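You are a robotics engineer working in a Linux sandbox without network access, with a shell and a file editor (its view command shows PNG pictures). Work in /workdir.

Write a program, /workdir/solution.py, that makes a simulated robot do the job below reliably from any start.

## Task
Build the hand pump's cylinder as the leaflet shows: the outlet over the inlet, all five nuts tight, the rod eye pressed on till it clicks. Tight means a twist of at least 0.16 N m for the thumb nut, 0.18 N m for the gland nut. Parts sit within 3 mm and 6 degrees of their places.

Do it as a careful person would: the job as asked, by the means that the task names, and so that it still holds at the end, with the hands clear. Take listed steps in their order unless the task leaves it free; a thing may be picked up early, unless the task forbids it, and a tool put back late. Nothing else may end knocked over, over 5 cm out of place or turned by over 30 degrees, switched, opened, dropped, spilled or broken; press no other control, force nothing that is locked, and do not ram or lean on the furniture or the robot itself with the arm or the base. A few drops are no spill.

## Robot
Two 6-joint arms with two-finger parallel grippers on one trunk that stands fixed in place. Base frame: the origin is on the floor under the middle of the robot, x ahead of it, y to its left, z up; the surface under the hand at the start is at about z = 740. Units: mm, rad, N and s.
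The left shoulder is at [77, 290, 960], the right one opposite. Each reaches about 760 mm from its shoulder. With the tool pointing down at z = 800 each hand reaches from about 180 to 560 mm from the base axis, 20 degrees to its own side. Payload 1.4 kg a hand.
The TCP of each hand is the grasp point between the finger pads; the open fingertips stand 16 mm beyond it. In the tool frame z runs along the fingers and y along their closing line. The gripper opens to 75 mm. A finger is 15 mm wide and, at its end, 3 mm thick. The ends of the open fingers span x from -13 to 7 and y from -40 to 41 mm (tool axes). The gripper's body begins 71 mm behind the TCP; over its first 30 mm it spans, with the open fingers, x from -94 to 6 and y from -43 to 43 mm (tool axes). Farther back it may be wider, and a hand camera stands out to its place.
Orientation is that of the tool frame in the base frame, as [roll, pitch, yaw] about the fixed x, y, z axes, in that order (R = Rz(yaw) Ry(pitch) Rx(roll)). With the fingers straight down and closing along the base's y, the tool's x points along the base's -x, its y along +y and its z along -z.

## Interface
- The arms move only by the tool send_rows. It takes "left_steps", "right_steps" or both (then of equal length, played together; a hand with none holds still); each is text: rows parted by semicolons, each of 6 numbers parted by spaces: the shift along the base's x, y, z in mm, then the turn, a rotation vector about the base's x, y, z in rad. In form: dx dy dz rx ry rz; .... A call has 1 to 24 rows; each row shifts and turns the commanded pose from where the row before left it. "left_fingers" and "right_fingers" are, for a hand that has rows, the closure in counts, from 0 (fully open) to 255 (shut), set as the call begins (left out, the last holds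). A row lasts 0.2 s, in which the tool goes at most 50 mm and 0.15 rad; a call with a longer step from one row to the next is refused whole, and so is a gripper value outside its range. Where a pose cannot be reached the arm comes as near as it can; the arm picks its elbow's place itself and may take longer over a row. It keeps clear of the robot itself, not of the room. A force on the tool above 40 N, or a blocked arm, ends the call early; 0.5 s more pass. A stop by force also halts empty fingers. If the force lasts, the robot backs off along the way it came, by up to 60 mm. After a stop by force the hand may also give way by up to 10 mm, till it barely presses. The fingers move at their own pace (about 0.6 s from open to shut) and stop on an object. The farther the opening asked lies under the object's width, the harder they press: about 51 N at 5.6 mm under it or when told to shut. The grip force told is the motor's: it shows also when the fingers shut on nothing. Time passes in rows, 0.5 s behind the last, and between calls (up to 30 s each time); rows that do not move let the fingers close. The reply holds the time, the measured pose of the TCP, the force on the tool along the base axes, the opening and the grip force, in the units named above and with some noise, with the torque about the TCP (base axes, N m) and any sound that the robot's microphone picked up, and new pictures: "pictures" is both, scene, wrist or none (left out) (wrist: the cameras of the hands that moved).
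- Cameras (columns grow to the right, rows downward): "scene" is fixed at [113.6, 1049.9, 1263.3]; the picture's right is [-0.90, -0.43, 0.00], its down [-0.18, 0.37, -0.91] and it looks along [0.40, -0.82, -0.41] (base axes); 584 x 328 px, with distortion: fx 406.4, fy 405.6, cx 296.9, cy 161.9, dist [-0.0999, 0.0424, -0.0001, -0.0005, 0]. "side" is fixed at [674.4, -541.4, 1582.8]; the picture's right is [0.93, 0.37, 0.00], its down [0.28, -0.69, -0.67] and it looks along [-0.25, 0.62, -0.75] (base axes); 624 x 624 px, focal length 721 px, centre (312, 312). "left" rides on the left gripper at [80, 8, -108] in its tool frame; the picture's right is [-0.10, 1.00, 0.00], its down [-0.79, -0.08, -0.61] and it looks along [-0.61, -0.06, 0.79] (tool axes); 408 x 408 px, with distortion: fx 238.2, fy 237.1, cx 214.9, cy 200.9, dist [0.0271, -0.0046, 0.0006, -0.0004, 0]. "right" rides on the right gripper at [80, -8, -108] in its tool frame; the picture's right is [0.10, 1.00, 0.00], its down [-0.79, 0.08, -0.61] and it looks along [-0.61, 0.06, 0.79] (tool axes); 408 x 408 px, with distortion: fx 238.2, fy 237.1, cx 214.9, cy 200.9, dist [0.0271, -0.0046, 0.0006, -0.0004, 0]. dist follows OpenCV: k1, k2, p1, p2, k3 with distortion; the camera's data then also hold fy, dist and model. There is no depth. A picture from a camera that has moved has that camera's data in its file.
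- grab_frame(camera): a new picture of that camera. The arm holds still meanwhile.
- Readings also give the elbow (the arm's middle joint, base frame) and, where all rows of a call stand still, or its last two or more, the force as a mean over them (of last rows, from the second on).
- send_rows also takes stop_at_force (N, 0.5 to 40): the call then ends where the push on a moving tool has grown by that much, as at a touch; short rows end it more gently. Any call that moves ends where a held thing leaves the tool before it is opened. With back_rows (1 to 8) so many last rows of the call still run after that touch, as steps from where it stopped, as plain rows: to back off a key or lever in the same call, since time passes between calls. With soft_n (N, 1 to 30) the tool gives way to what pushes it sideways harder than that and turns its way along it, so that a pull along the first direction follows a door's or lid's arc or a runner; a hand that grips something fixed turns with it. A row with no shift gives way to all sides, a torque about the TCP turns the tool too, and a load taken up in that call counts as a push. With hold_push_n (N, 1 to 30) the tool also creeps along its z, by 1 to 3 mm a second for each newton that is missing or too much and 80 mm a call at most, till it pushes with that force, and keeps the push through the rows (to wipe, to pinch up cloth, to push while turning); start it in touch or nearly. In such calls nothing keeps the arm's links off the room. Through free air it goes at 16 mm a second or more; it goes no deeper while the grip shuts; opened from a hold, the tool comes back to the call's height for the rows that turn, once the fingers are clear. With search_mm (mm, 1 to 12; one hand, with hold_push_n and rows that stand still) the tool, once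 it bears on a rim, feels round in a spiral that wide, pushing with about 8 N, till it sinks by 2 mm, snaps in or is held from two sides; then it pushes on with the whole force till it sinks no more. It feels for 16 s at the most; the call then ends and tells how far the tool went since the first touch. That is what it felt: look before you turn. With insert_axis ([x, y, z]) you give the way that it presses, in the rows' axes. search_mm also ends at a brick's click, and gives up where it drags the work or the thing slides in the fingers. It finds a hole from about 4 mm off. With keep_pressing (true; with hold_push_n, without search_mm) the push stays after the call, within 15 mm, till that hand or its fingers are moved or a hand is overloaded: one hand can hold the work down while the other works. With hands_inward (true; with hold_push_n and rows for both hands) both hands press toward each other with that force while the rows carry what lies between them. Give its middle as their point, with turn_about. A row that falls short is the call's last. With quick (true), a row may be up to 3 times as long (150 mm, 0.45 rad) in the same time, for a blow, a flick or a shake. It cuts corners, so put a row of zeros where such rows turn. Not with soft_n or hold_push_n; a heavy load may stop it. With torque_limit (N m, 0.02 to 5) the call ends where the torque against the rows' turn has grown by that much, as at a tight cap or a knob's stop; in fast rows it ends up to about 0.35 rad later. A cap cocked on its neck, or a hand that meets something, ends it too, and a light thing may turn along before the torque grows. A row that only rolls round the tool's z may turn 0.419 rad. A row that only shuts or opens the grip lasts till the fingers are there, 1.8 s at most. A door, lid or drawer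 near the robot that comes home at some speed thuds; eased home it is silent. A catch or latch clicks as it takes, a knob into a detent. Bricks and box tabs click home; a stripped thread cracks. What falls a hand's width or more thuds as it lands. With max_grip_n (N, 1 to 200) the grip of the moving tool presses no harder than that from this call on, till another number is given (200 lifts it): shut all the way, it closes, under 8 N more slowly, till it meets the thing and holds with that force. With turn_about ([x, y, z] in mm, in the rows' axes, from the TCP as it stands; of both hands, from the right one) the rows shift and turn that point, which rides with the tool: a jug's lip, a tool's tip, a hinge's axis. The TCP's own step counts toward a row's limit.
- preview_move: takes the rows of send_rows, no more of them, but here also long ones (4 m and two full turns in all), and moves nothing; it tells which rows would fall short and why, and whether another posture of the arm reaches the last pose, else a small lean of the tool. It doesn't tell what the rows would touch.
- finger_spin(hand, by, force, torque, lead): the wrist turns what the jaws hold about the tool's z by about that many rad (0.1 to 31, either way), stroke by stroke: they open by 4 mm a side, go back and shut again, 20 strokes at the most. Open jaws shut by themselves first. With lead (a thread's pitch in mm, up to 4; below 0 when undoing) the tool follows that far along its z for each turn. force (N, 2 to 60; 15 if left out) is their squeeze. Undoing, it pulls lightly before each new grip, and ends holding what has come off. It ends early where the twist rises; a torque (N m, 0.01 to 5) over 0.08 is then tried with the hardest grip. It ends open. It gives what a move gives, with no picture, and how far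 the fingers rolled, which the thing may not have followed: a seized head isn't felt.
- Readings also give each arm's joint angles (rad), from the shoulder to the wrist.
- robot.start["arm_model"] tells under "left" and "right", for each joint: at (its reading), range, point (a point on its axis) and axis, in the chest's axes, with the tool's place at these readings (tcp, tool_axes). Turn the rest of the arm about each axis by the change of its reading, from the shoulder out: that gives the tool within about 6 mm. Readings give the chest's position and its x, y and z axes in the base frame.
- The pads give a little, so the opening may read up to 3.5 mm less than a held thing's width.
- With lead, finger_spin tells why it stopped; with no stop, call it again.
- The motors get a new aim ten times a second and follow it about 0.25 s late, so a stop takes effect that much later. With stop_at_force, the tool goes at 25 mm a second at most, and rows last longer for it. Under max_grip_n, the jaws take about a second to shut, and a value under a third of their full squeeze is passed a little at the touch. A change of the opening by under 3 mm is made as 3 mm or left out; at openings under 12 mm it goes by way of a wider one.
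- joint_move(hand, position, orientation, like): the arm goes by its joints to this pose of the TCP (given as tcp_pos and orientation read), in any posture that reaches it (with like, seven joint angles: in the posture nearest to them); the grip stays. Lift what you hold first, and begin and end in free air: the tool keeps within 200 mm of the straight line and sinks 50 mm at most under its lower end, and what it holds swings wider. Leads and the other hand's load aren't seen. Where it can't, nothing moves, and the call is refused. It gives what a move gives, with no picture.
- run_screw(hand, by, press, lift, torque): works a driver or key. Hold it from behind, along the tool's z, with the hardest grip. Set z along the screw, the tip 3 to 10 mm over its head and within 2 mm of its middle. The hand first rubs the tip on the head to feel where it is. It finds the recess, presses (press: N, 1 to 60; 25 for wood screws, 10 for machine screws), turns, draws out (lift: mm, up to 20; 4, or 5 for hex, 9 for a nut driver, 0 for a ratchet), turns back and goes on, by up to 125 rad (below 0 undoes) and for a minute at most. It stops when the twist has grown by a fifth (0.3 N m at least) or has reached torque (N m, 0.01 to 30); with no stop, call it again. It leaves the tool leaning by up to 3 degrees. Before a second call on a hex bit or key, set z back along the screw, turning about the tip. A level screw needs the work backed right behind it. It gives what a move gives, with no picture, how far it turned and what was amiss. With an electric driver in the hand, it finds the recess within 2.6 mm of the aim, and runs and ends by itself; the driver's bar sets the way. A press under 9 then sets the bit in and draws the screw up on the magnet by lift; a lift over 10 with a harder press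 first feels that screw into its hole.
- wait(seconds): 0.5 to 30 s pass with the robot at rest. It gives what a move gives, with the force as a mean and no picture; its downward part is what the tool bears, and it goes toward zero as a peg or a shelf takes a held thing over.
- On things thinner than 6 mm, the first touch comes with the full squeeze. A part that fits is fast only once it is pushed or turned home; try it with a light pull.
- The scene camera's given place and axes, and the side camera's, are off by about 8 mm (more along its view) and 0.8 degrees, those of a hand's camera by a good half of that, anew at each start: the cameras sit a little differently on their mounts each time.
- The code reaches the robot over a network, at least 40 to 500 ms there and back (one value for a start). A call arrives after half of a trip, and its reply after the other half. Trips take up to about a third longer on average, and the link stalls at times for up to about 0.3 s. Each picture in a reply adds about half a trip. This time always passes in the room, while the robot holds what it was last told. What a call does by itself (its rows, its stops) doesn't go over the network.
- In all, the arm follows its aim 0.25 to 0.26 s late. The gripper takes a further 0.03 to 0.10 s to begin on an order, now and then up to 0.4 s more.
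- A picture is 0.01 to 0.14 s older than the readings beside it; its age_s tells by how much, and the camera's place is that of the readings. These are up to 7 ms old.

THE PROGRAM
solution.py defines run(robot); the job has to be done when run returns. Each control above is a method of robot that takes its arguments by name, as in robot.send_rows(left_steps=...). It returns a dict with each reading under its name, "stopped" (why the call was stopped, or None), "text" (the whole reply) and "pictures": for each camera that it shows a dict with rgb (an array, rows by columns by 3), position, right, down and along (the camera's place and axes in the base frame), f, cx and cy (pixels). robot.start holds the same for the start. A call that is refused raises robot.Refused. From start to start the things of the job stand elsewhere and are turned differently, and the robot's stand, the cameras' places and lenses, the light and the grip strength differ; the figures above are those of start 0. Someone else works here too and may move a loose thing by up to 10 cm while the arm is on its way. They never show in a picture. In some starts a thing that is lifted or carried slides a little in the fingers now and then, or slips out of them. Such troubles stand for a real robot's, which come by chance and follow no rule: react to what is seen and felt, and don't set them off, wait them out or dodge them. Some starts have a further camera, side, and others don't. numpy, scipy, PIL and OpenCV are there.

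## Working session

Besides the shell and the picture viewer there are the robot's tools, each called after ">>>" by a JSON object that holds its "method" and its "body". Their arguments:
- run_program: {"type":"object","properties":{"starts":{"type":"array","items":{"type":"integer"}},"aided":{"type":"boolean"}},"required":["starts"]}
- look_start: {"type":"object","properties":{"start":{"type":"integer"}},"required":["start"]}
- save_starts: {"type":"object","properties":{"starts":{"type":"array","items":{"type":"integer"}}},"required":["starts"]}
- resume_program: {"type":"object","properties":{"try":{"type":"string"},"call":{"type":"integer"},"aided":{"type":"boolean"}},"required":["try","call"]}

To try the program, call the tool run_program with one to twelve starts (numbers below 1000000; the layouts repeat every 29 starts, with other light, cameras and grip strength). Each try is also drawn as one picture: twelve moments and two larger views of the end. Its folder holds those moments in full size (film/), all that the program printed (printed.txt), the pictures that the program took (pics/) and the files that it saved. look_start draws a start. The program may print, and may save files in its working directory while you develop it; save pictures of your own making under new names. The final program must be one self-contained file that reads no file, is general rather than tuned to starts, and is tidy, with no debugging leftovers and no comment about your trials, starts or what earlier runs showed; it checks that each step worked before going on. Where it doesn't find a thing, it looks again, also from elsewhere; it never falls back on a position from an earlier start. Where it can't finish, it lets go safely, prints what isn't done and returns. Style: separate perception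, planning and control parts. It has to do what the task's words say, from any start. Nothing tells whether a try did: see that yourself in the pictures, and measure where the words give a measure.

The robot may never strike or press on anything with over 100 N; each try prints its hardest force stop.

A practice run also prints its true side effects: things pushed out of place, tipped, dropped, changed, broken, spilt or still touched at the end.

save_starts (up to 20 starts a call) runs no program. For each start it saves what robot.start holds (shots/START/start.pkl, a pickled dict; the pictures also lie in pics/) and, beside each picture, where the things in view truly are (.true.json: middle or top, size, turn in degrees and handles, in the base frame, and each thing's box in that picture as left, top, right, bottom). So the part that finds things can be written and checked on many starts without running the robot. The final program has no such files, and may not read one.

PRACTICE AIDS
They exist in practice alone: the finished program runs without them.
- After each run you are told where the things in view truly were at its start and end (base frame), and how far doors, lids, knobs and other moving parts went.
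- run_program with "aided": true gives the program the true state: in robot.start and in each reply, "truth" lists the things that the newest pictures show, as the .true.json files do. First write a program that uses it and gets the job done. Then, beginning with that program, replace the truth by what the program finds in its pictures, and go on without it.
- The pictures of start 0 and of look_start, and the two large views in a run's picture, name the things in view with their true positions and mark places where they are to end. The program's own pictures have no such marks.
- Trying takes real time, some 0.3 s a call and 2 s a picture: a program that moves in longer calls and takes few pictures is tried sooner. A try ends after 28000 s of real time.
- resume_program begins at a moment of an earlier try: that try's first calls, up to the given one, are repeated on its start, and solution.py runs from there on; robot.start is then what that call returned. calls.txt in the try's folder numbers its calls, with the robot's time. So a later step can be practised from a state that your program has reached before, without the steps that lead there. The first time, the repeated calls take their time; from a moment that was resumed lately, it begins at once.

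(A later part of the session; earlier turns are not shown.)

```bash
cd /workdir; cat src/d_detect.py
```

```text
# ======================================================================================
# Perception: the search for the parts
# ======================================================================================

Guess = namedtuple("Guess", "score kind pose")


def tint(rgb):
    """Red over green and green over blue, as logarithms."""
    return -np.diff(np.log(rgb + 6.0), axis=-1)


def square(half, step):
    ticks = np.arange(-half, half + 0.1, step)
    return np.array([(x, y, 0) for x in ticks for y in ticks])


def largest_patch(mask):
    labels, count = ndimage.label(mask)
    return labels == 1 + np.bincount(labels.ravel())[1:].argmax() if count else mask


def middle_value(layers):
    """The median of a list of maps, leaving out NaN; 0 where nothing else is left."""
    rows = []
    for row in zip(*layers):
        ordered = np.sort(np.float32(row), 0)
        count = np.isfinite(ordered).sum(0, keepdims=True)
        rows.append(sum(np.take_along_axis(ordered, np.maximum(k, 0), 0)[0] for k in ((count - 1) // 2, count // 2)))
    return np.nan_to_num(np.array(rows) / 2)


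class Sight:
    """A view made ready for a search: its camera, its true colours, and the pixels still unexplained."""

    def __init__(self, world, view, white, things):
        self.view, self.camera, self.colours = view, world.camera_of(view), view.smooth / np.float32(white)
        self.past_hand = view.past_hand(world.arms[view.hand].mount())
        free = self.past_hand.astype(np.uint8)
        solids = [(apply(world.pose_of(thing), shape.surface(8.0)), shape.opaque and thing.kind != "board")
                  for thing in things for shape in thing.shapes]
        for points, filled in solids + [(solid.surface(30.0), True) for solid in world.fixtures]:
            ahead = (points - origin(self.camera)) @ self.camera[:3, 2] > 30
            if filled and ahead.sum() > 2:
                cv2.fillConvexPoly(free, cv2.convexHull(view.pixels(self.camera, points[ahead]).astype(np.int32)), 0)
        for thing in (thing for thing in things if thing.kind in ("board", "barrel")):
            at = view.pixels(self.camera, bare_outline(view, self.camera, thing.shapes, world.pose_of(thing), 1).points)
            free[tuple(at[view.inside(at)].round().astype(int).T[::-1])] = 0
        self.free = ndimage.binary_erosion(free, iterations=3)
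        self.clutter = cv2.GaussianBlur(view.edge_maps().max(0) * self.free / np.float32(255), (0, 0), 5)

    def distance_to(self, point):
        """How far the camera is from a point; infinite if the picture does not show it."""
        pixel, offset = self.view.pixels(self.camera, point), point - origin(self.camera)
        shown = self.view.inside(pixel, 10) and self.past_hand[int(pixel[1]), int(pixel[0])]
        return norm(offset) if shown and offset @ self.camera[:3, 2] > 30 else np.inf

    def from_above(self, image, mask, height=0.0):
        """An image's values on the grid; NaN outside the mask and where the sight is too flat."""
        pixels = self.view.pixels(self.camera, GRID + height * EZ)
        shown = (sample(mask.astype(np.float32), pixels) > 0.99) & self.view.inside(pixels)
        values = sample(image, pixels)
        values[~shown | (norm(GRID - origin(self.camera)) > 2.4 * (self.camera[2, 3] - TABLE))] = np.nan
        return np.float16(values)

    def contrasts(self, world):
        """How much the picture changes round each pixel that shows the table."""
        fine, coarse = (cv2.GaussianBlur(self.colours, (0, 0), sigma) for sigma in (1.0, 3.0))
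        pixels = np.moveaxis(np.indices(self.free.shape)[::-1, 2::4, 2::4], 0, -1)
        room = world.room_at(self.view.on_plane(self.camera, pixels, TABLE)).reshape(pixels.shape[:2])
        shown = self.free & (cv2.resize(room, self.free.shape[::-1]) > 16)
        return cv2.GaussianBlur(np.minimum(View.contrast(fine, coarse), 0.2) * shown, (0, 0), 3)

    def evidence(self, shapes, poses):
        """For like-turned poses near each other, the sum and the count of their outline's edge evidence."""
        middle = poses[len(poses) // 2]
        outline = bare_outline(self.view, self.camera, shapes, middle, 3.5)
        outline = Outline(*(rows[::1 + len(rows) // 90] for rows in outline))
        pixels = self.view.pixels(self.camera, outline.points + (origin(poses) - origin(middle))[:, None])
        at = tuple(np.moveaxis(np.clip(np.round(pixels).astype(int), 0, self.view.size - 1), -1, 0)[::-1])
        evidence = self.view.edge_evidence(pixels, self.view.projected(self.camera, outline)[1])
        return ((evidence - 0.4 * self.clutter[at]) * self.free[at]).sum(1), self.free[at].sum(1)

    def colour_of(self, kind, T):
        """The tint of what lies at a pose, and its brightness against what is round it."""
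        centre = SURFACE[kind].mean(0)
        inside, outside = (sample(self.colours, self.view.pixels(self.camera, points)[None])[0] for points in (
            apply(T, centre + (0.9 if kind == "barrel seal" else 0.75) * (SURFACE[kind] - centre)),
            apply(T, centre) + about(EZ, np.arange(20)) @ EX * (np.ptp(SURFACE[kind], axis=0).max() / 2 + 14)))
        return np.r_[np.median(tint(inside), 0), np.log((np.median(inside.max(1)) + 6) / (np.median(outside.max(1)) + 6))]

    def wood_rim(self):
        """The pixels at which the largest wood-coloured patch on the table borders on something else."""
        free = self.past_hand.copy()
        places = self.view.on_plane(self.camera, np.argwhere(free)[:, ::-1], TABLE)
        free[free] = (abs(places[:, :2] - [500, 0]) < [370, 620]).all(1)
        colours = cv2.GaussianBlur(self.colours, (0, 0), 1.0)
        wood = free & (norm((tint(colours) - [0.34, 0.42]) / [0.14, 0.22]) < 1) & (colours[..., 0] > 45)
        patch = largest_patch(ndimage.binary_opening(wood, iterations=3))
        if not patch.any() or np.percentile(colours[patch, 0], 70) < 1.2 * np.percentile(colours[free, 2], 70):
            return np.zeros((0, 2))
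        rim = cv2.findContours(patch.astype(np.uint8), cv2.RETR_EXTERNAL, cv2.CHAIN_APPROX_NONE)[0][0][:, 0]
        hull, inner = cv2.convexHull(rim), ndimage.binary_erosion(free, iterations=3)
        return np.array([p for p in rim[::4].astype(float) if inner[int(p[1]), int(p[0])]
                         and cv2.pointPolygonTest(hull, tuple(p), True) < 2.5]).reshape(-1, 2)


def nearest_sights(sights, point, count):
    nearest = sorted(sights, key=lambda sight: sight.distance_to(point))[:count]
    return [sight for sight in nearest if sight.distance_to(point) < 750]


def ranked(guesses):
    return sorted(guesses, key=lambda guess: -guess.score)


def scan(sights, kind, poses, shapes=None):
    """The best of like-turned poses, by the edges under its outline in all sights."""
    total, count = np.sum([sight.evidence(shapes or SHAPES[kind], poses) for sight in sights], 0)
    score = total / (count + 25)
    return Guess(score.max(), kind, poses[score.argmax()])


def discoloured(sights, guess):
    """How far the colour at a guess lies from its kind's."""
    if guess.kind not in COLOURS:
        return 0.0
    colour = np.median([sight.colour_of(guess.kind, guess.pose) for sight in sights], 0)
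    return norm((colour - np.clip(colour, *COLOURS[guess.kind])) * [1.5, 1, 0.5])


def attitudes(kind, tilts, step):
    """The ways a part may be turned with its axis at these angles to the vertical, in steps of degrees."""
    spins = (0, 45, 90, 135) if kind == "eye" else (0,)
    return [Rotation.from_euler("ZYZ", (azimuth, tilt, spin), degrees=True).as_matrix()
            for tilt in tilts if tilt <= 90 or kind not in TWO_WAY
            for azimuth in range(0, 360 if 0 < tilt < 180 else 1, step) for spin in spins]


class Finder:
    """Finds things in views, and enters them in the world."""

    def __init__(self, world):
        self.world, self.white = world, dict.fromkeys(SIDE, 1.0)

    def sights(self, views, sought=None):
        things = [thing for thing in self.world.things if sought is None or sought not in (thing, thing.carrier)]
        return [Sight(self.world, view, self.white[view.hand], things) for view in views]

    def review(self, views, things):
        """Learns from earlier views of these things; gives their fits."""
        present, fits = dict(self.world.readings), []
        for view in views:
            self.world.note(view.hand, view.reading)
            fits += [self.world.measure(view, thing) for thing in things]
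        for hand, reading in present.items():
            self.world.note(hand, reading)
        return [fit for fit in fits if fit]

    def balance(self, views):
        """Takes each camera's colour cast from the grey table."""
        for hand in SIDE:
            sights = [Sight(self.world, view, 1.0, []) for view in views if view.hand == hand]
            colours = np.vstack([sight.from_above(sight.colours, sight.past_hand)[110:290:4, 100:500:4].reshape(-1, 3)
                                 for sight in sights])
            colours = colours[colours.min(1) > 25]
            for _ in range(3):
                off = norm(tint(colours) - np.median(tint(colours), 0))
                colours = colours[off <= np.percentile(off, 70)]
            self.white[hand] = colours.mean(0) / colours.mean()

    def find_board(self, views):
        """Finds the board by its colour; this also brings the arms' errors down to a few mm."""
        world, seen = self.world, []
        for sight in self.sights(views):
            rim = sight.wood_rim()
            if len(rim) > 30:
                points = sight.view.on_plane(sight.camera, rim, TABLE + BOARD_TOP)[:, :2].astype(np.float32)
                seen.append((abs(cv2.contourArea(points) / (230 * 190) - 1), sight.view, rim, cv2.minAreaRect(points)))
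        seen = sorted((one for one in seen if one[0] < 0.5 and max(one[3][1]) < 280), key=lambda one: one[0])
        if {view.hand for _, view, _, _ in seen} != set(SIDE):
            return
        centre, sides, angle = seen[0][3]
        start = pose([*centre, TABLE], about(EZ, np.radians(angle + 90 * (sides[0] < sides[1]))))
        board, present = world.add("board", start, [40, 40, 0.3], 0.001, 0.2), dict(world.readings)
        for _, view, rim, _ in seen:
            world.note(view.hand, view.reading)
            T, camera = world.pose_of(board), world.camera_of(view)
            G, blur = world.gradient_in_view(view, board, origin(T)), np.diag([3.0, 3, 5, 0.02, 0.02, 0.015]) ** 2
            root = np.linalg.cholesky(G @ world.covariance @ G.T + blur)

            def misfit(x):
                points = view.on_plane(inverse(nudged(T, root @ x)) @ camera, rim, BOARD_TOP)
                return np.r_[(abs(points[:, :2]) - [115, 95]).max(1) / 4, x / 2]

            fit = least_squares(misfit, np.zeros(6), loss="soft_l1")
            if np.median(abs(fit.fun)) < 0.7 and norm(fit.x) < 5:
                J = fit.jac[:-6] @ np.linalg.inv(root)
                information = np.linalg.solve(np.eye(6) + J.T @ J @ blur, J.T @ J)
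                world.correct(G, information, information @ root @ fit.x)
        world.readings = present
        self.review(views, [board])

    def map_table(self, views):
        """Finds how far the grey top extends, and the bright leaflet that stands on it."""
        layers = [sight.from_above(sight.colours, sight.past_hand) for sight in self.sights(views)]
        picture = cv2.GaussianBlur(middle_value(layers), (0, 0), 1.5)
        level, grey = picture.mean(-1), norm(tint(picture)) < 0.2
        level /= np.median(level[grey & (level > 25)])
        top = grey & (level > 0.25)
        top[cell_of(apply(self.world.the("board").local, square(120, 1.0) * [1, 0.85, 1]))] = True
        top = ndimage.binary_fill_holes(largest_patch(ndimage.binary_opening(top, iterations=3)))
        self.world.table_room = CELL * ndimage.distance_transform_edt(top)
        bright = (level > 1.3) & (norm(tint(picture) - 0.07) < 0.2)
        for thing in self.world.things:
            bright &= norm(GRID - origin(thing.local)) > 0.85 * np.ptp(thing.surface[:, :2], axis=0).max()
        step = np.stack([ndimage.gaussian_filter(np.log(level + 0.1), 2.0, order) for order in ((1, 0), (0, 1))], -1)
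        rim = bright & ndimage.binary_dilation(~bright & grey & (level > 0.4), iterations=2) & (norm(step) > 0.025)
        points, normals, best = GRID[rim], np.c_[unit(step[rim]), np.zeros(rim.sum())], (0, None)
        for R in about(EZ, np.radians(np.arange(-80, 81.0))):
            local = points[normals @ R[:, 0] > 0.95] @ R
            lined = abs(local[:, None, 0] - np.arange(300, 950, 2.0)) < 3
            if lined.sum(0).max() > best[0]:
                best = lined.sum(0).max(), R, local[lined[:, lined.sum(0).argmax()]]
        if best[0] > 40:
            _, R, edge = best
            front, (first, last) = edge[:, 0].mean(), np.percentile(edge[:, 1], [2, 98])
            self.world.fixtures = [Solid([R @ [front + x, y, TABLE + z] for x, z in LEAFLET_SECTION
                                          for y in (first - 12, max(last, first + LEAFLET_WIDTH) + 12)])]

    def enter(self, views, guess):
        """Adds a thing to the world; one that is near a resting pose is taken to be in it."""
        world, kind, T = self.world, guess.kind, guess.pose
        axis, middle = T[:3, 2], apply(T, MIDDLE[kind])
        rest = min(np.radians(RESTS.get(kind, (0,))), key=lambda tilt: abs(tilt - tilt_of(T)))
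        flat = abs(rest - tilt_of(T)) < (0.1 if abs(world.off_board(middle)) < 16 else 0.2) and kind != "eye"
        if flat:
            R = turn_between(axis, unit(axis * [1, 1, 0]) * np.sin(rest) + EZ * np.cos(rest)) @ axes(T)
            T = world.resting(kind, R, middle)
            if middle[2] > apply(T, MIDDLE[kind])[2] + 4:
                T = pose(middle - R @ MIDDLE[kind], R)
        thing = world.add(kind, T, [2, 2, 0.3 if flat and kind not in SEALS else 0.8], 0.002 if flat else 0.06, 0.05)
        thing.score = guess.score
        self.review(views, [thing])
        if kind in SEALS and thing.local[2, 3] > TABLE + BOARD_TOP + 3:
            world.pegs.append(apply(thing.local, 1.5 * thing.surface))
        return thing

    def guess_large(self, views, kind, tilts=(0,), near=None):
        """The likeliest pose of a large part: first by what is round its axis, then by its corners and pipe."""
        world, shapes = self.world, SHAPES[kind]
        sights = self.sights(views, *world.every(kind))
        axial = [shape for shape in shapes if isinstance(shape, Tube) and not origin(shape.frame).any()]
        guesses = [Guess(0.0, kind, pose())]
        for place in GRID[12::24, 12::24].reshape(-1, 3):
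            places = place + square(24, 2 if tilts == (0,) else 4)
            places = places[world.table_room[cell_of(places)] > 15]
            seeing = nearest_sights(sights, place, 4)
            if len(places) and seeing and (near is None or norm((place - near)[:2]) < 220):
                best = ranked(scan(seeing, kind, world.resting(kind, R, places), axial)
                              for R in attitudes(kind, tilts, 6))[0]
                guesses.append(best._replace(score=best.score - discoloured(seeing, best)))
        if len(axial) == len(shapes) or len(guesses) < 7:
            return ranked(guesses)[0]
        best = ranked(scan(nearest_sights(sights, origin(T), 4) or sights, kind,
                           pose(origin(T) + square(6, 2), about(EZ, yaw)))
                      for _, _, T in ranked(guesses)[:6] for yaw in np.radians(np.arange(0, 90, 4)))[0]
        pipes = [shape for shape in shapes if isinstance(shape, Tube) and shape.frame[2, 2] < 0.5]
        quarters = best.pose @ pose(R=about(EZ, np.arange(4) * np.pi / 2))
        return best._replace(pose=ranked(scan(sights, kind, T[None], pipes) for T in quarters)[0].pose)

    def spots(self, views):
        """The places on the table where something small and unexplained lies, the clearest first."""
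        world = self.world
        layers = [sight.from_above(sight.contrasts(world), ~ndimage.binary_opening(~sight.free, iterations=5), 12)
                  for sight in self.sights(views)]
        contrast = cv2.GaussianBlur(middle_value(layers), (0, 0), 1.5)
        usable = (world.table_room > 14) & (np.minimum(*(reach_of(hand, GRID) for hand in SIDE)) < 780)
        contrast -= np.median(contrast[usable & (contrast > 0)])
        peaks = (contrast == ndimage.maximum_filter(contrast, 17)) & (contrast > 0.006) & usable
        return GRID[peaks][np.argsort(-contrast[peaks])][:32] + 12 * EZ

    def explained(self, place):
        return any(norm((apply(self.world.pose_of(thing), thing.surface) - place)[:, :2]).min() < 8
                   or norm((self.world.middle_of(thing) - place)[:2]) < np.ptp(thing.surface[:, 1]) / 2
                   for thing in self.world.things if thing.kind != "board" and thing.carrier is None)

    def settled(self, sights, guess):
        """A guess fitted to all sights at once, and scored by how much of its outline then lies on edges."""
        T, shapes = guess.pose, SHAPES[guess.kind]
        for shift, tilt in ((2.0, 0.15), (1.0, 0.08), (0.7, 0.04), (0.5, 0.02)):
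            pivot, spread = apply(T, MIDDLE[guess.kind]), np.diag([shift] * 3 + [tilt] * 3) ** 2
            outlines = [(sight, self.world.outline(sight.view, shapes, T, spacing=2.0)) for sight in sights]
            fits = [refined(sight.view, sight.camera, outline, pivot, spread, np.zeros(6))
                    for sight, outline in outlines if len(outline.points) > 8]
            information, pull = np.linalg.inv(spread), np.zeros(6)
            for fit in fits:
                damping = np.linalg.inv(np.eye(6) + fit.information @ np.diag([0.25] * 3 + [0] * 3))
                information, pull = information + damping @ fit.information, pull + damping @ fit.pull
            T = nudged(pose(pivot), np.linalg.solve(information, pull)) @ pose(-pivot) @ T
        score = sum(fit.quality * fit.count for fit in fits) / (sum(fit.count for fit in fits) + 15 * len(sights))
        return Guess(score - discoloured(sights, guess._replace(pose=T)), guess.kind, T)

    def guess_small(self, views, place):
        """The likeliest small part and its pose at a place."""
        world, guesses = self.world, [Guess(0.0, None, None)]
        views = sorted(views, key=lambda view: norm(origin(world.camera_of(view)) - place)
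                       + 1000 * ~view.inside(view.pixels(world.camera_of(view), place)))
        sights = nearest_sights(self.sights(views[:7]), place, 3)
        for kind in set(PARTS) - set(LARGE) if sights else ():
            poses = world.resting(kind, np.eye(3), place + square(30 if kind == "barrel seal" else 15, 1.5))
            first = ranked(scan(sights, kind, shifted(poses, lift * EZ)) for lift in (0, 4, 8))[0]
            if discoloured(sights, first) > 0.35:
                continue
            middle, tries = apply(first.pose, MIDDLE[kind]), [(first, 0.0)]
            if kind in RESTS:
                leaning = [(22, 45, 68), (112, 135, 158)] * int(abs(world.off_board(middle)) < 20)
                places = middle + square(9 if kind == "eye" else 6, 1.5)
                tries = [(guess, 0.02 * (len(tilts) > 1) + 0.02 * (tilts != ((90,) if kind == "eye" else (0,))))
                         for tilts in [(tilt,) for tilt in RESTS[kind]] + leaning
                         for guess in ranked(scan(sights, kind, world.resting(kind, R, places))
                                             for R in attitudes(kind, tilts, 20))[:4 if kind == "eye" else 1]]
            for guess, doubt in tries:
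                guess = self.settled(sights, guess)
                guesses.append(guess._replace(score=guess.score - doubt))
        self.dbg = ranked(guesses)
        return ranked(guesses)[0]
```

```bash
cd /workdir; cat src/e_plan.py
```

```text
# ======================================================================================
# Planning: clearance, paths, viewpoints, grasps and the moves of parts
# ======================================================================================

MAIN = "left"  # the hand that builds; the other one hands parts on by way of the table

# How a part is taken: the point between the pads (y > 0: by its wall), its width there,
# how far the fingertips go past that point, and the squeeze. The foot is taken by a rod.
Grip = namedtuple("Grip", "point width depth squeeze")
GRIPS = {
    "foot": Grip((0, 0, 150), 5.6, 9, 60),
    "ball": Grip((0, 0, 9.3), 19, 4.5, 25),
    "barrel seal": Grip((0, 25.7, 2), 5.4, 3.0, 15),
    "barrel": Grip((0, 0, 108), 54, 7, 45),
    "piston": Grip((0, 0, 135), 10, 10, 50),
    "disc": Grip((0, 0, 2), 38, 3.0, 12),
    "head": Grip((0, 0, 28.5), 20, 8, 60),
    "thumb nut": Grip((0, 0, 9.5), 22, 5.5, 35),
    "gland seal": Grip((0, 0, 2.5), 20, 2.5, 12),
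    "gland nut": Grip((0, 0, 10), 29, 6.5, 35),
    "buffer": Grip((0, 0, 5.5), 24, 3.5, 18),
    "eye": Grip((0, 0, 8.5), 18, 6, 50),
    "lump": Grip((0, 0, 9), 32, 5, 20),
}
AZIMUTHS = np.radians(np.arange(-180, 180, 10.0))
SLANTS = np.radians([0, 10, -10, 20, -20, 30, -30, 38, 45, 50, 57, -57, 70, -70, 80, 90, -90, 110, -110, -122, -135])
STAND = [block((-200, 170), (-440, 440), (0, 862)), block((-200, 95), (-150, 150), (0, 955))] + [
    Tube(74, -200, 40, frame=pose(arm_base(hand))) for hand in SIDE]
PARK = {hand: pose(arm_base(hand) + [188, 69 * side, 10], tool_axes(0.35 * side)) for hand, side in SIDE.items()}
JOINT_MARGIN = 0.035  # kept from the limits, for the commands that lead the joints
TRAVEL_MARGIN, HOVER, LANE, MOVE_PRICE = 12.0, 32.0, 76.0, 1.5

# A pose for a part, reached from so far above. Slant prices the fingers' angle to the part's axis;
# by the angle rock the part may be tipped as it is let go.
Goal = namedtuple("Goal", "pose rise price slant rock", defaults=(HOVER, 0.0, 0.0, 0.0))
Holds = namedtuple("Holds", "cost tools opening")  # each by slant and azimuth
Grasp = namedtuple("Grasp", "hand start hold opening rise")  # the part's pose: start as it lies, hold in the tool


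class Mishap(Exception):
    """A step cannot be planned or did not work."""


def release_opening(kind):
    """How far the fingers open in the pump; with the ball they are between two rods."""
    return GRIPS[kind].width + (4 if kind == "ball" else 7)


def link_spheres(hand, q):
    """Spheres along the arm's links and round the wrist's motor, for each row of joint angles."""
    points, spins, _ = chain(hand, q)
    elbow, fore, wrist = (points[..., k, None, :] for k in (2, 3, 4))
    centres = np.concatenate([elbow + np.linspace(0, 1, 6)[:, None] * (fore - elbow), (fore + wrist) / 2,
                              wrist + np.array([[0], [50], [80]]) * SIDE[hand] * spins[..., 4, None, :]], -2)
    return centres, np.full(centres.shape[-2], 44.0)


def robot_distance(hand, centres, radii):
    """The least distance of spheres from the trunk and from the other arm, which is parked."""
    links = link_spheres(OTHER[hand], joints_for(OTHER[hand], PARK[OTHER[hand]]))[0]
    palm = apply(PARK[OTHER[hand]], [[0, 0, -10], [-44, 0, -70], [40, 0, -115], [-44, 0, -140]])
    gaps = norm(centres[..., None, :] - np.vstack([links, palm])).min(-1) - 85
    trunk = np.min([part.distance(centres.reshape(-1, 3)) for part in STAND], 0).reshape(gaps.shape)
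    return (np.minimum(gaps, trunk) - radii).min(-1)


def sweep(a, b):
    """About how far the hand goes between two sets of joint angles."""
    return abs(b - a) @ [500, 450, 400, 250, 220, 70]


def lane_distance(points, start, ends):
    """How near level points come to the lines from a start to each of the ends."""
    way, offsets = (ends - start)[..., None, :2], (points - start)[:, :2]
    length = norm(way) + 1e-6
    gone = np.clip((offsets * way).sum(-1) / length, np.minimum(25, length), length)
    return norm(offsets - way * (gone / length)[..., None])


class Paths:
    """Where an arm can be, and how it gets there. Like all planning it moves nothing."""

    def __init__(self, world):
        self.world, self.random = world, np.random.default_rng(1)

    def joints(self, hand, T):
        return self.world.arms[hand].joints(T)

    def obstacle_distance(self, points, skip):
        distance = np.min([points[:, 2] - TABLE] + [solid.distance(points) for solid in self.world.fixtures], 0)
        x, y, z = points.T.copy()
        for thing in self.world.things:
            if thing not in skip and thing.carrier not in skip:
                T = self.world.pose_of(thing)
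                extent = apply(T, thing.surface)
                low, high = extent.min(0) - 60, extent.max(0) + [60, 60, 25 + 35 * (extent[:, 2].max() > TABLE + 60)]
                near = np.flatnonzero((z < high[2]) & (x > low[0]) & (x < high[0]) & (y > low[1]) & (y < high[1]))
                if len(near):
                    local = apply(inverse(T), points[near])
                    distance[near] = np.min([distance[near]] + [s.distance(local) for s in thing.shapes], 0)
        return distance

    def clearance(self, hand, q, width, skip=(), carried=None):
        """For each row of joint angles, how far hand, arm and carried points stay from all else.

        The fingertips may come close to what lies under them.
        """
        q = np.atleast_2d(q)
        if len(q) > 100:
            return np.concatenate([self.clearance(hand, half, width, skip, carried) for half in np.array_split(q, 2)])
        if not len(q):
            return np.zeros(0)
        spheres, tools = hand_spheres(hand, round(width)), self.world.arms[hand].tool(q)
        skip = list(skip) + self.world.held_by(hand)
        if carried is not None:
            spheres = np.vstack([spheres, np.c_[carried, np.zeros(len(carried))]])
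        links, link_radii = link_spheres(hand, q)
        centres = np.concatenate([apply(tools, spheres[:, :3]), links], 1)
        radii = np.r_[spheres[:, 3], link_radii]
        gaps = self.obstacle_distance(centres.reshape(-1, 3), skip).reshape(len(q), -1) - radii
        tips = np.flatnonzero(spheres[:, 2] > 5)
        raised = self.obstacle_distance(centres[:, tips].reshape(-1, 3) + 9 * EZ, skip).reshape(len(q), -1)
        gaps[:, tips] = np.where(gaps[:, tips] > 0.2, raised, gaps[:, tips] - 0.2)
        coarse = np.r_[0, np.flatnonzero(radii > 15), np.flatnonzero(radii == 6)[::5]]
        return np.minimum(gaps.min(1), robot_distance(hand, centres[:, coarse], radii[coarse]))

    def route(self, hand, start, goal, widths, lowest=TABLE):
        """Joint angles to pass through, clear of everything at each of the openings; loads stay over the table."""
        held, model = self.world.held_by(hand), self.world.arms[hand]
        carried = apply(held[0].local, held[0].surface) if held else None

        def clearance(q):
            return np.min([self.clearance(hand, q, width, carried=carried) for width in widths], 0)

        ends = np.minimum(clearance([start, goal]) - 1, TRAVEL_MARGIN)
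        lowest = min(lowest, model.tool(np.array([start, goal]))[:, 2, 3].min()) - 8

        def is_clear(a, b):
            q = a + np.linspace(0, 1, 2 + int(sweep(a, b) / 18))[:, None] * (b - a)
            needed = np.minimum(np.minimum(ends[0] + 0.05 * sweep(start, q), ends[1] + 0.05 * sweep(goal, q)),
                                TRAVEL_MARGIN)
            return (model.tool(q)[:, 2, 3] > lowest).all() and (clearance(q) >= needed).all()

        nodes, known = np.array([start, goal]), {}
        for scatter in (0.0, 0.12, 0.25, 0.4, 0.6):
            if scatter:
                t = self.random.choice([0, 0, 0.3, 0.5, 0.7, 1, 1], (80, 1))
                new = start + t * (goal - start) + scatter * self.random.normal([0, -0.8, 0, 0, 0, 0], 0.7, (80, 6))
                new = np.vstack([self.joints(hand, shifted(model.tool(nodes[:2]), 250 * scatter * EZ)), new])
                new = new[joint_room(new) > JOINT_MARGIN]
                if held and scatter < 0.5:
                    new = new[self.world.room_at(origin(model.tool(new))) > 30]
                nodes = np.vstack([nodes, new[clearance(new) > TRAVEL_MARGIN + 4][:20]])
            lengths = sweep(nodes[:, None], nodes[None]) + 40
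            for _ in range(70):
                for (i, j), clear in known.items():
                    lengths[i, j] = lengths[j, i] = lengths[i, j] if clear else np.inf
                before = shortest_path(lengths, indices=1, return_predecessors=True)[1]
                if before[0] < 0:
                    break
                order = [0]
                while order[-1] != 1:
                    order.append(before[order[-1]])
                for leg in zip(order, order[1:]):
                    if leg not in known:
                        known[leg] = is_clear(*nodes[list(leg)])
                    if not known[leg]:
                        break
                else:
                    return nodes[order]
        raise Mishap(f"no clear path for the {hand} arm")

    def viewpoint(self, point, eyes, hands, lowest, slope=0.6, distance=200.0):
        """The hand and joint angles for a look at a point: at about this slope, and not from where the eyes were."""
        turns = np.array(list(itertools.product(np.arange(-1.6, 1.7, 0.4), np.arange(-0.6, 1.0, 0.2), (-0.4, 0, 0.4))))
        spots = np.array([[30, 0, 60], [20, 0, 100], [5, 0, 140], [-50, 0, 130], [-20, 0, 200], [-90, 0, 200],
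                          [-60, 0, 280], [-170, 0, 260]], float)  # where the point lies in the tool frame
        options = []
        for hand in hands:
            yaw = heading(hand, point)
            R = about(about(EZ, yaw) @ EX, turns[:, 2]) @ tool_axes(yaw, turns[:, 1], turns[:, 0])
            tools = (pose(point, R)[:, None] @ pose(-spots)).reshape(-1, 4, 4)
            q, rays = self.joints(hand, tools), origin(tools @ self.world.arms[hand].mount()) - point
            cost = (abs(norm(rays) - distance) / 70 + 2.5 * abs(np.arccos(unit(rays)[:, 2]) - slope)
                    + sweep(self.world.readings[hand].joints, q) / 700
                    + sum(3 * np.exp(-(norm(unit(rays) - unit(eye - point)) / 0.45) ** 2) for eye in eyes))
            able = (joint_room(q) > JOINT_MARGIN) & (tools[:, 2, 3] > lowest) & (rays[:, 2] + point[2] > lowest)
            options += [(cost[i], hand, q[i], point + rays[i]) for i in np.flatnonzero(able)]
        hidden = []
        for _, hand, q, eye in sorted(options, key=lambda option: option[0])[:400]:
            if self.clearance(hand, q, 75)[0] > 20:
                if not self.world.screened(point, eye):
                    return hand, q
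                hidden.append((hand, q))
        if hidden:
            return hidden[0]
        raise Mishap("no place to look from")


class Planner(Paths):
    """Which part goes where next, and how it is held."""

    def __init__(self, world):
        super().__init__(world)
        self.site = None  # where the foot is still to go

    def columns(self, hand, tools, rise):
        """The joint angles on the way straight down to each tool pose, and the cost of these postures."""
        q = self.joints(hand, shifted(tools[..., None, :, :], np.array([0, 0.15, 0.45, 1])[:, None] * rise * EZ))
        room = joint_room(q).min(-1)
        cost = 3 * np.exp(-abs(room) / 0.06) + 0.6 * abs(q[..., 0, 4] - np.pi / 2) + 0.2 * abs(q[..., 0, 5])
        return q, np.where(room > JOINT_MARGIN, cost + 10 * np.maximum(0.9 - q[..., 0, 2], 0), np.inf)

    def crowding(self, hand, q, width, skip):
        """The cost of how near each such way down comes to other things."""
        gap = self.clearance(hand, q[:, 0], width, skip)
        for level in range(1, q.shape[1]):
            gap[gap > 1.5] = np.minimum(gap[gap > 1.5], self.clearance(hand, q[gap > 1.5, level], width, skip))
        return np.where(gap > 1.5, 6 * np.exp(-abs(gap) / 3.5), np.inf)

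    def holds(self, hand, kind, goal, skip):
        """The ways to hold a part that is at a goal. Of a round part only the best at each slant is sought."""
        grip, T = GRIPS[kind], goal.pose
        level = np.arctan2(T[2, 1], T[2, 0]) if abs(T[2, 2]) < 0.99 else 0.0
        azimuth, slant = np.meshgrid(AZIMUTHS + level, SLANTS)
        R, points = axes(T) @ tool_axes(azimuth, slant), apply(T, about(EZ, azimuth) @ np.array(grip.point, float))
        pitch = np.arctan2(-R[..., 2, 0], -R[..., 2, 2])
        R = R @ about(EY, np.clip(pitch - np.clip(pitch, -0.52, 0.77), -goal.rock, goal.rock))
        down = np.maximum(-R[..., 2, 2], 0.01)
        along = -0.5 - np.clip(R[..., 2, 0] / 0.5, -1, 1) * (4 if grip.depth < 4 else 1.5)
        corner = np.minimum(*((x - along) * R[..., 2, 0] for x in FINGER[0, 1:3]))
        floor = T[2, 3] + HEAD_PLATE if kind == "head" else self.world.floor_under(points)
        depth = np.minimum(grip.depth, (points[..., 2] + corner - floor - 0.8) / down)
        tools = pose(points, R) @ pose(np.stack([-along, 0 * along, depth - 16], -1))
        q, posture = self.columns(hand, tools, goal.rise)
        posture += 0.8 * (1 - down) + 3 * abs(R[..., 2, 1]) + goal.slant * slant ** 2
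        lowest = (apply(tools, [[83, 0, -116], [-88, 0, -55], [-58, 0, -40]])[..., 2] - [22, 9, 6]).min(-1)
        pending = np.isfinite(posture) & (down > 0.1) & (abs(R[..., 2, 1]) < 0.36) & (depth > 0) & (lowest > TABLE)
        cost, opening, batch = np.full(posture.shape, np.inf), np.zeros(posture.shape), 1
        while pending.any():
            now = pending & (np.argsort(np.argsort(np.where(pending, posture, np.inf))) < batch)
            pending &= ~now
            for spare, price in ((20, 0.0), (14, 0.3), (7, 1.0))[kind in SEALS:]:
                now &= cost > posture + price
                new = posture[now] + price + self.crowding(hand, q[now], grip.width + spare, skip)
                opening[now] = np.where(new < cost[now], grip.width + spare, opening[now])
                cost[now] = np.minimum(new, cost[now])
            if kind not in KEYED:
                pending &= posture < cost.min(1, keepdims=True) - 0.5
            batch *= 4
        return Holds(cost, tools, opening)

    def resting_goal(self, kind, T, price=0.0, rock=0.0):
        """A pose on the table, reached from above the part's top."""
        top = apply(T, SURFACE[kind])[:, 2].max() - apply(T, GRIPS[kind].point)[2]
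        return Goal(T, max(HOVER, top + GRIPS[kind].depth + 14), price, rock=rock * (kind not in LARGE))

    def free_places(self, thing, hand, radius, count, reach=390):
        """Places for a part, clear of all else and of the foot's way, that suit this hand and the main one."""
        world, places = self.world, GRID[::6, ::6].reshape(-1, 3)
        others = np.vstack([apply(world.pose_of(other), other.surface) for other in world.things
                            if other is not thing and other.kind != "board"] + [world.rack()]
                           + [solid.surface(10.0) for solid in world.fixtures])
        foot = origin(world.the("foot").local)
        pump = foot if self.site is None else self.site
        gap = np.min([KDTree(others[:, :2]).query(places[:, :2])[0], abs(world.off_board(places)) + 8,
                      world.room_at(places) - 20, lane_distance(places, foot, pump) - LANE], 0) - radius
        tall = KDTree(np.vstack([others[others[:, 2] > TABLE + 60], pump + ROD_PLACES])[:, :2]).query(places[:, :2])[0]
        shadow = lane_distance(pump[None], arm_base(MAIN), places)[:, 0]
        cost = (sum(((reach_of(name, places) - reach) / 90) ** 2 for name in {hand, MAIN})
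                + 3 * np.exp(-abs(gap) / 20) + 10 * np.exp(-tall / 45) + 6 * np.exp(-shadow / 50)
                + 2 * np.exp((250 - places[:, 0]) / 30) + norm(places - world.middle_of(thing)) / 500)
        cost[gap < 15], found = np.inf, []
        while len(found) < count and np.isfinite(cost.min()):
            found.append(places[cost.argmin()])
            cost[norm(places - found[-1]) < 55] = np.inf
        return found

    def stopovers(self, thing, hands, tilt):
        """Goals on the table for a part with its axis at this angle, in degrees, to the vertical."""
        kind, lying = thing.kind, 0 < tilt < 180
        turns = np.arange(0, 360, 45 if lying else 90 if kind in KEYED else 360)
        radius = norm((SURFACE[kind] - MIDDLE[kind]) * [1, 1, lying]).max()
        places = [place for hand in hands for reach in ((440, 520) if tilt else (390,))
                  for place in self.free_places(thing, hand, radius, 1 if lying else 2 if kind in KEYED else 4, reach)]
        return [self.resting_goal(kind, self.world.resting(kind, R, place), tilt / 30, 0.22) for place in places
                for R in about(EZ, np.radians(turns)) @ about(EY, np.radians(tilt))]

    def refuges(self, thing, hand):
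        """Goals for putting a held part down: as it can rest, or else as it is turned now."""
        R = axes(self.world.pose_of(thing))
        return [goal for tilt in RESTS.get(thing.kind, (0,)) for goal in self.stopovers(thing, [hand], tilt)] + [
            self.resting_goal(thing.kind, self.world.resting(thing.kind, R, place), 20.0)
            for place in self.free_places(thing, hand, norm(thing.surface - MIDDLE[thing.kind]).max(), 3)]

    def next_move(self, thing, goals=(), skip=()):
        """The first move on the cheapest way to the goals, or, without goals, out of the way.

        Gives the grasp, and the stopover on the table if the part cannot go there at once.
        """
        kind, T, skip = thing.kind, self.world.pose_of(thing), [thing, *skip]
        flipped = T @ pose(2 * MIDDLE[kind], about(EX, np.pi))
        starts = [self.resting_goal(kind, S) for S in [T] + [flipped] * int(kind in TWO_WAY and tilt_of(T) > 0.5)]
        nodes, holds, costs = [], [], []

        def include(new, hands):
            for node in new:
                nodes.append(node)
                holds.append({hand: self.holds(hand, kind, node, skip) for hand in hands})
                cost = np.array([holds[-1][hand].cost if hand in hands else holds[-1][MAIN].cost + np.inf for hand in SIDE])
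                if kind == "ball" and new is goals:
                    cost[:] = cost.min((1, 2), keepdims=True)
                costs.append(cost if kind in KEYED else cost.min(2, keepdims=True))

        include(starts, SIDE)
        include(goals, [MAIN])
        takers = [hand for hand in SIDE if any(np.isfinite(found[hand].cost).any() for found in holds[:len(starts)])]
        best, fixed = (np.inf,), len(nodes)
        for stage, tilt in enumerate((None,) + RESTS.get(kind, (0,)) if takers else ()):
            if tilt is not None:
                include(self.stopovers(thing, takers, tilt), {MAIN, *takers})
            flat = np.array(costs).reshape(len(nodes), -1)
            legs = np.array([(row + flat).min(1) for row in flat]) + MOVE_PRICE * (2 if kind == "ball" else 1)
            to_go = np.array([node.price + (0 if goals else found[MAIN].cost.min()) for node, found in zip(nodes, holds)])
            to_go[:len(starts)] = to_go[fixed if goals else len(nodes):] = np.inf
            for _ in range(3 if goals else 0):
                to_go[fixed:] = np.minimum(to_go, (legs + to_go).min(1))[fixed:]
            total = (legs + to_go)[:len(starts)]
            best = total.min(), *np.unravel_index(total.argmin(), total.shape)
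            if best[0] < 4.5 + 7 * stage:
                break
        if not np.isfinite(best[0]):
            raise Mishap(f"no way to move the {kind}")
        _, start, end = best
        both = np.array([holds[start][hand].cost for hand in SIDE]) + costs[end]
        side, *way = np.unravel_index(both.argmin(), both.shape)
        hand, way = list(SIDE)[side], tuple(way)
        found, S = holds[start][hand], starts[start].pose
        self.dbg = best[0], np.degrees(SLANTS[way[0]]), found.cost[way]
        grasp = Grasp(hand, S, inverse(found.tools[way]) @ S, found.opening[way], starts[start].rise)
        return grasp, nodes[end] if end >= fixed else None

    def placing(self, hand, thing, goals):
        """The best of the goals for a part as it is held now, turned and tipped as suits the arm."""
        kind, best = thing.kind, (np.inf, None)
        for goal in goals:
            spins = np.zeros(1) if kind in KEYED or 0.5 < tilt_of(goal.pose) < 2.6 else np.radians(np.arange(0, 360, 5))
            rolls = np.zeros(1) if kind in KEYED or len(spins) > 1 else AZIMUTHS
            level = pose(origin(goal.pose), about(EZ, spins) @ axes(goal.pose) @ about(EZ, rolls))
            for share in (0, 1, -1, 0.85, -0.85, 0.5, -0.5) if goal.rock else (0,):
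                price = goal.price + 0.7 * abs(share)
                if price < best[0]:
                    poses = level @ pose(MIDDLE[kind], about(thing.local[1, :3], share * goal.rock)) @ pose(-MIDDLE[kind])
                    cost = price + self.placing_cost(hand, thing, poses @ inverse(thing.local), goal.rise)
                    if cost.min() < best[0]:
                        best = cost.min(), goal._replace(pose=poses[cost.argmin()])
        if best[1] is None:
            raise Mishap(f"the {kind} cannot be placed as it is held")
        self.dbg = best[0]
        return best[1]

    def placing_cost(self, hand, thing, tools, rise):
        """The cost of coming down to each tool pose with a part, or as near to it as the fingertips allow."""
        tips = apply(tools, [[FINGER[0, 1], 0, 16], [FINGER[0, 2], 0, 16]])
        lift = np.maximum(3, 2 + (self.world.floor_under(tips) - tips[..., 2]).max(-1))
        q, cost = self.columns(hand, shifted(tools, lift[:, None] * EZ), rise - 3)
        able, widths = np.isfinite(cost), (GRIPS[thing.kind].width - 2, release_opening(thing.kind))
        cost[able] += np.maximum(*(self.crowding(hand, q[able], width, [thing]) for width in widths))
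        return cost

    def taking_cost(self, thing, skip=()):
        goal = self.resting_goal(thing.kind, self.world.pose_of(thing))
        return min(self.holds(hand, thing.kind, goal, [thing, *skip]).cost.min() for hand in SIDE)

    def site_cost(self, places):
        """How ill a place suits the building: it must be on the table, and the arm must reach high over it."""
        r, room = reach_of(MAIN, places), self.world.room_at(places)
        cost = (((r - 315) / 30) ** 4 + (np.maximum(85 - room, 0) / 16) ** 2 + 3 * np.exp((250 - places[..., 0]) / 15)
                + 3 * np.maximum(-0.45 - heading(MAIN, places), 0))
        return np.where((room > 38) & (r < 385), cost, np.inf)

    def choose_site(self):
        """Sets where the foot is to go, if anywhere; gives the parts in its way, the easiest first."""
        world, start = self.world, origin(self.world.the("foot").local)
        places = GRID[::3, ::3].reshape(-1, 3)
        places = places[self.site_cost(places) < 40]
        lanes = start + np.linspace(0.3, 1, 8)[:, None, None] * (places - start)
        places = places[(world.off_board(lanes) > LANE).all(0)]
        cost, blocked, prices = self.site_cost(places) + norm(places - start) / 100 + 4, {}, {}
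        for solid in world.fixtures:
            cost[solid.distance(places) < 150] = np.inf
        for thing in world.loose():
            points = apply(thing.local, thing.surface)
            shadow = places + 45 * unit((places - arm_base(MAIN)) * [1, 1, 0])
            blocked[thing] = ((lane_distance(points, start, places).min(1) < LANE)
                              | (norm((shadow - world.middle_of(thing))[:, :2]) < 105))
            if blocked[thing].any():
                prices[thing] = min(self.taking_cost(thing), 25) + (4 if thing.kind in LARGE else 2.5)
                cost += prices[thing] * blocked[thing]
        if not len(places) or cost.min() >= self.site_cost(start):
            self.site = None
            return []
        self.site = places[cost.argmin()]
        return sorted((thing for thing in blocked if blocked[thing][cost.argmin()]), key=prices.get)

    def towing_grasp(self):
        """The grasp of a leading rod by which the foot is drawn to its site."""
        foot, best = self.world.the("foot"), (np.inf, None)
        way = (self.site - origin(foot.local)) * [1, 1, 0]
        for place in ROD_PLACES:
            trailing = 1 - unit(axes(foot.local) @ place) @ unit(way)
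            if trailing < 0.9:
                rod = foot.local @ pose(place)
                here = self.holds(MAIN, "foot", Goal(rod, 42.0, slant=1.5), [])
                cost = here.cost + self.holds(MAIN, "foot", Goal(shifted(rod, way), 42.0), [foot]).cost + 6 * trailing
                at = np.unravel_index(cost.argmin(), cost.shape)
                if cost[at] < best[0]:
                    self.dbg = cost[at], np.degrees(SLANTS[at[0]]), trailing
                    best = cost[at], Grasp(MAIN, foot.local, inverse(here.tools[at]) @ foot.local, here.opening[at], 42.0)
        if best[1] is None:
            raise Mishap("no way to move the foot")
        return best[1]

    def seat_goals(self, kind, place):
        """Where a part may be let go in the pump; one that is dropped in goes as low as the rods allow."""
        seat, foot = SEATS[kind], self.world.the("foot").local
        heights = np.linspace(seat.release, 140, 6) if kind in DROPPED else [seat.release]
        return [Goal(foot @ pose(place + z * EZ), seat.above - z, (z - seat.release) / 6, seat.slant, 0.95 * (kind == "ball"))
                for z in heights]
```

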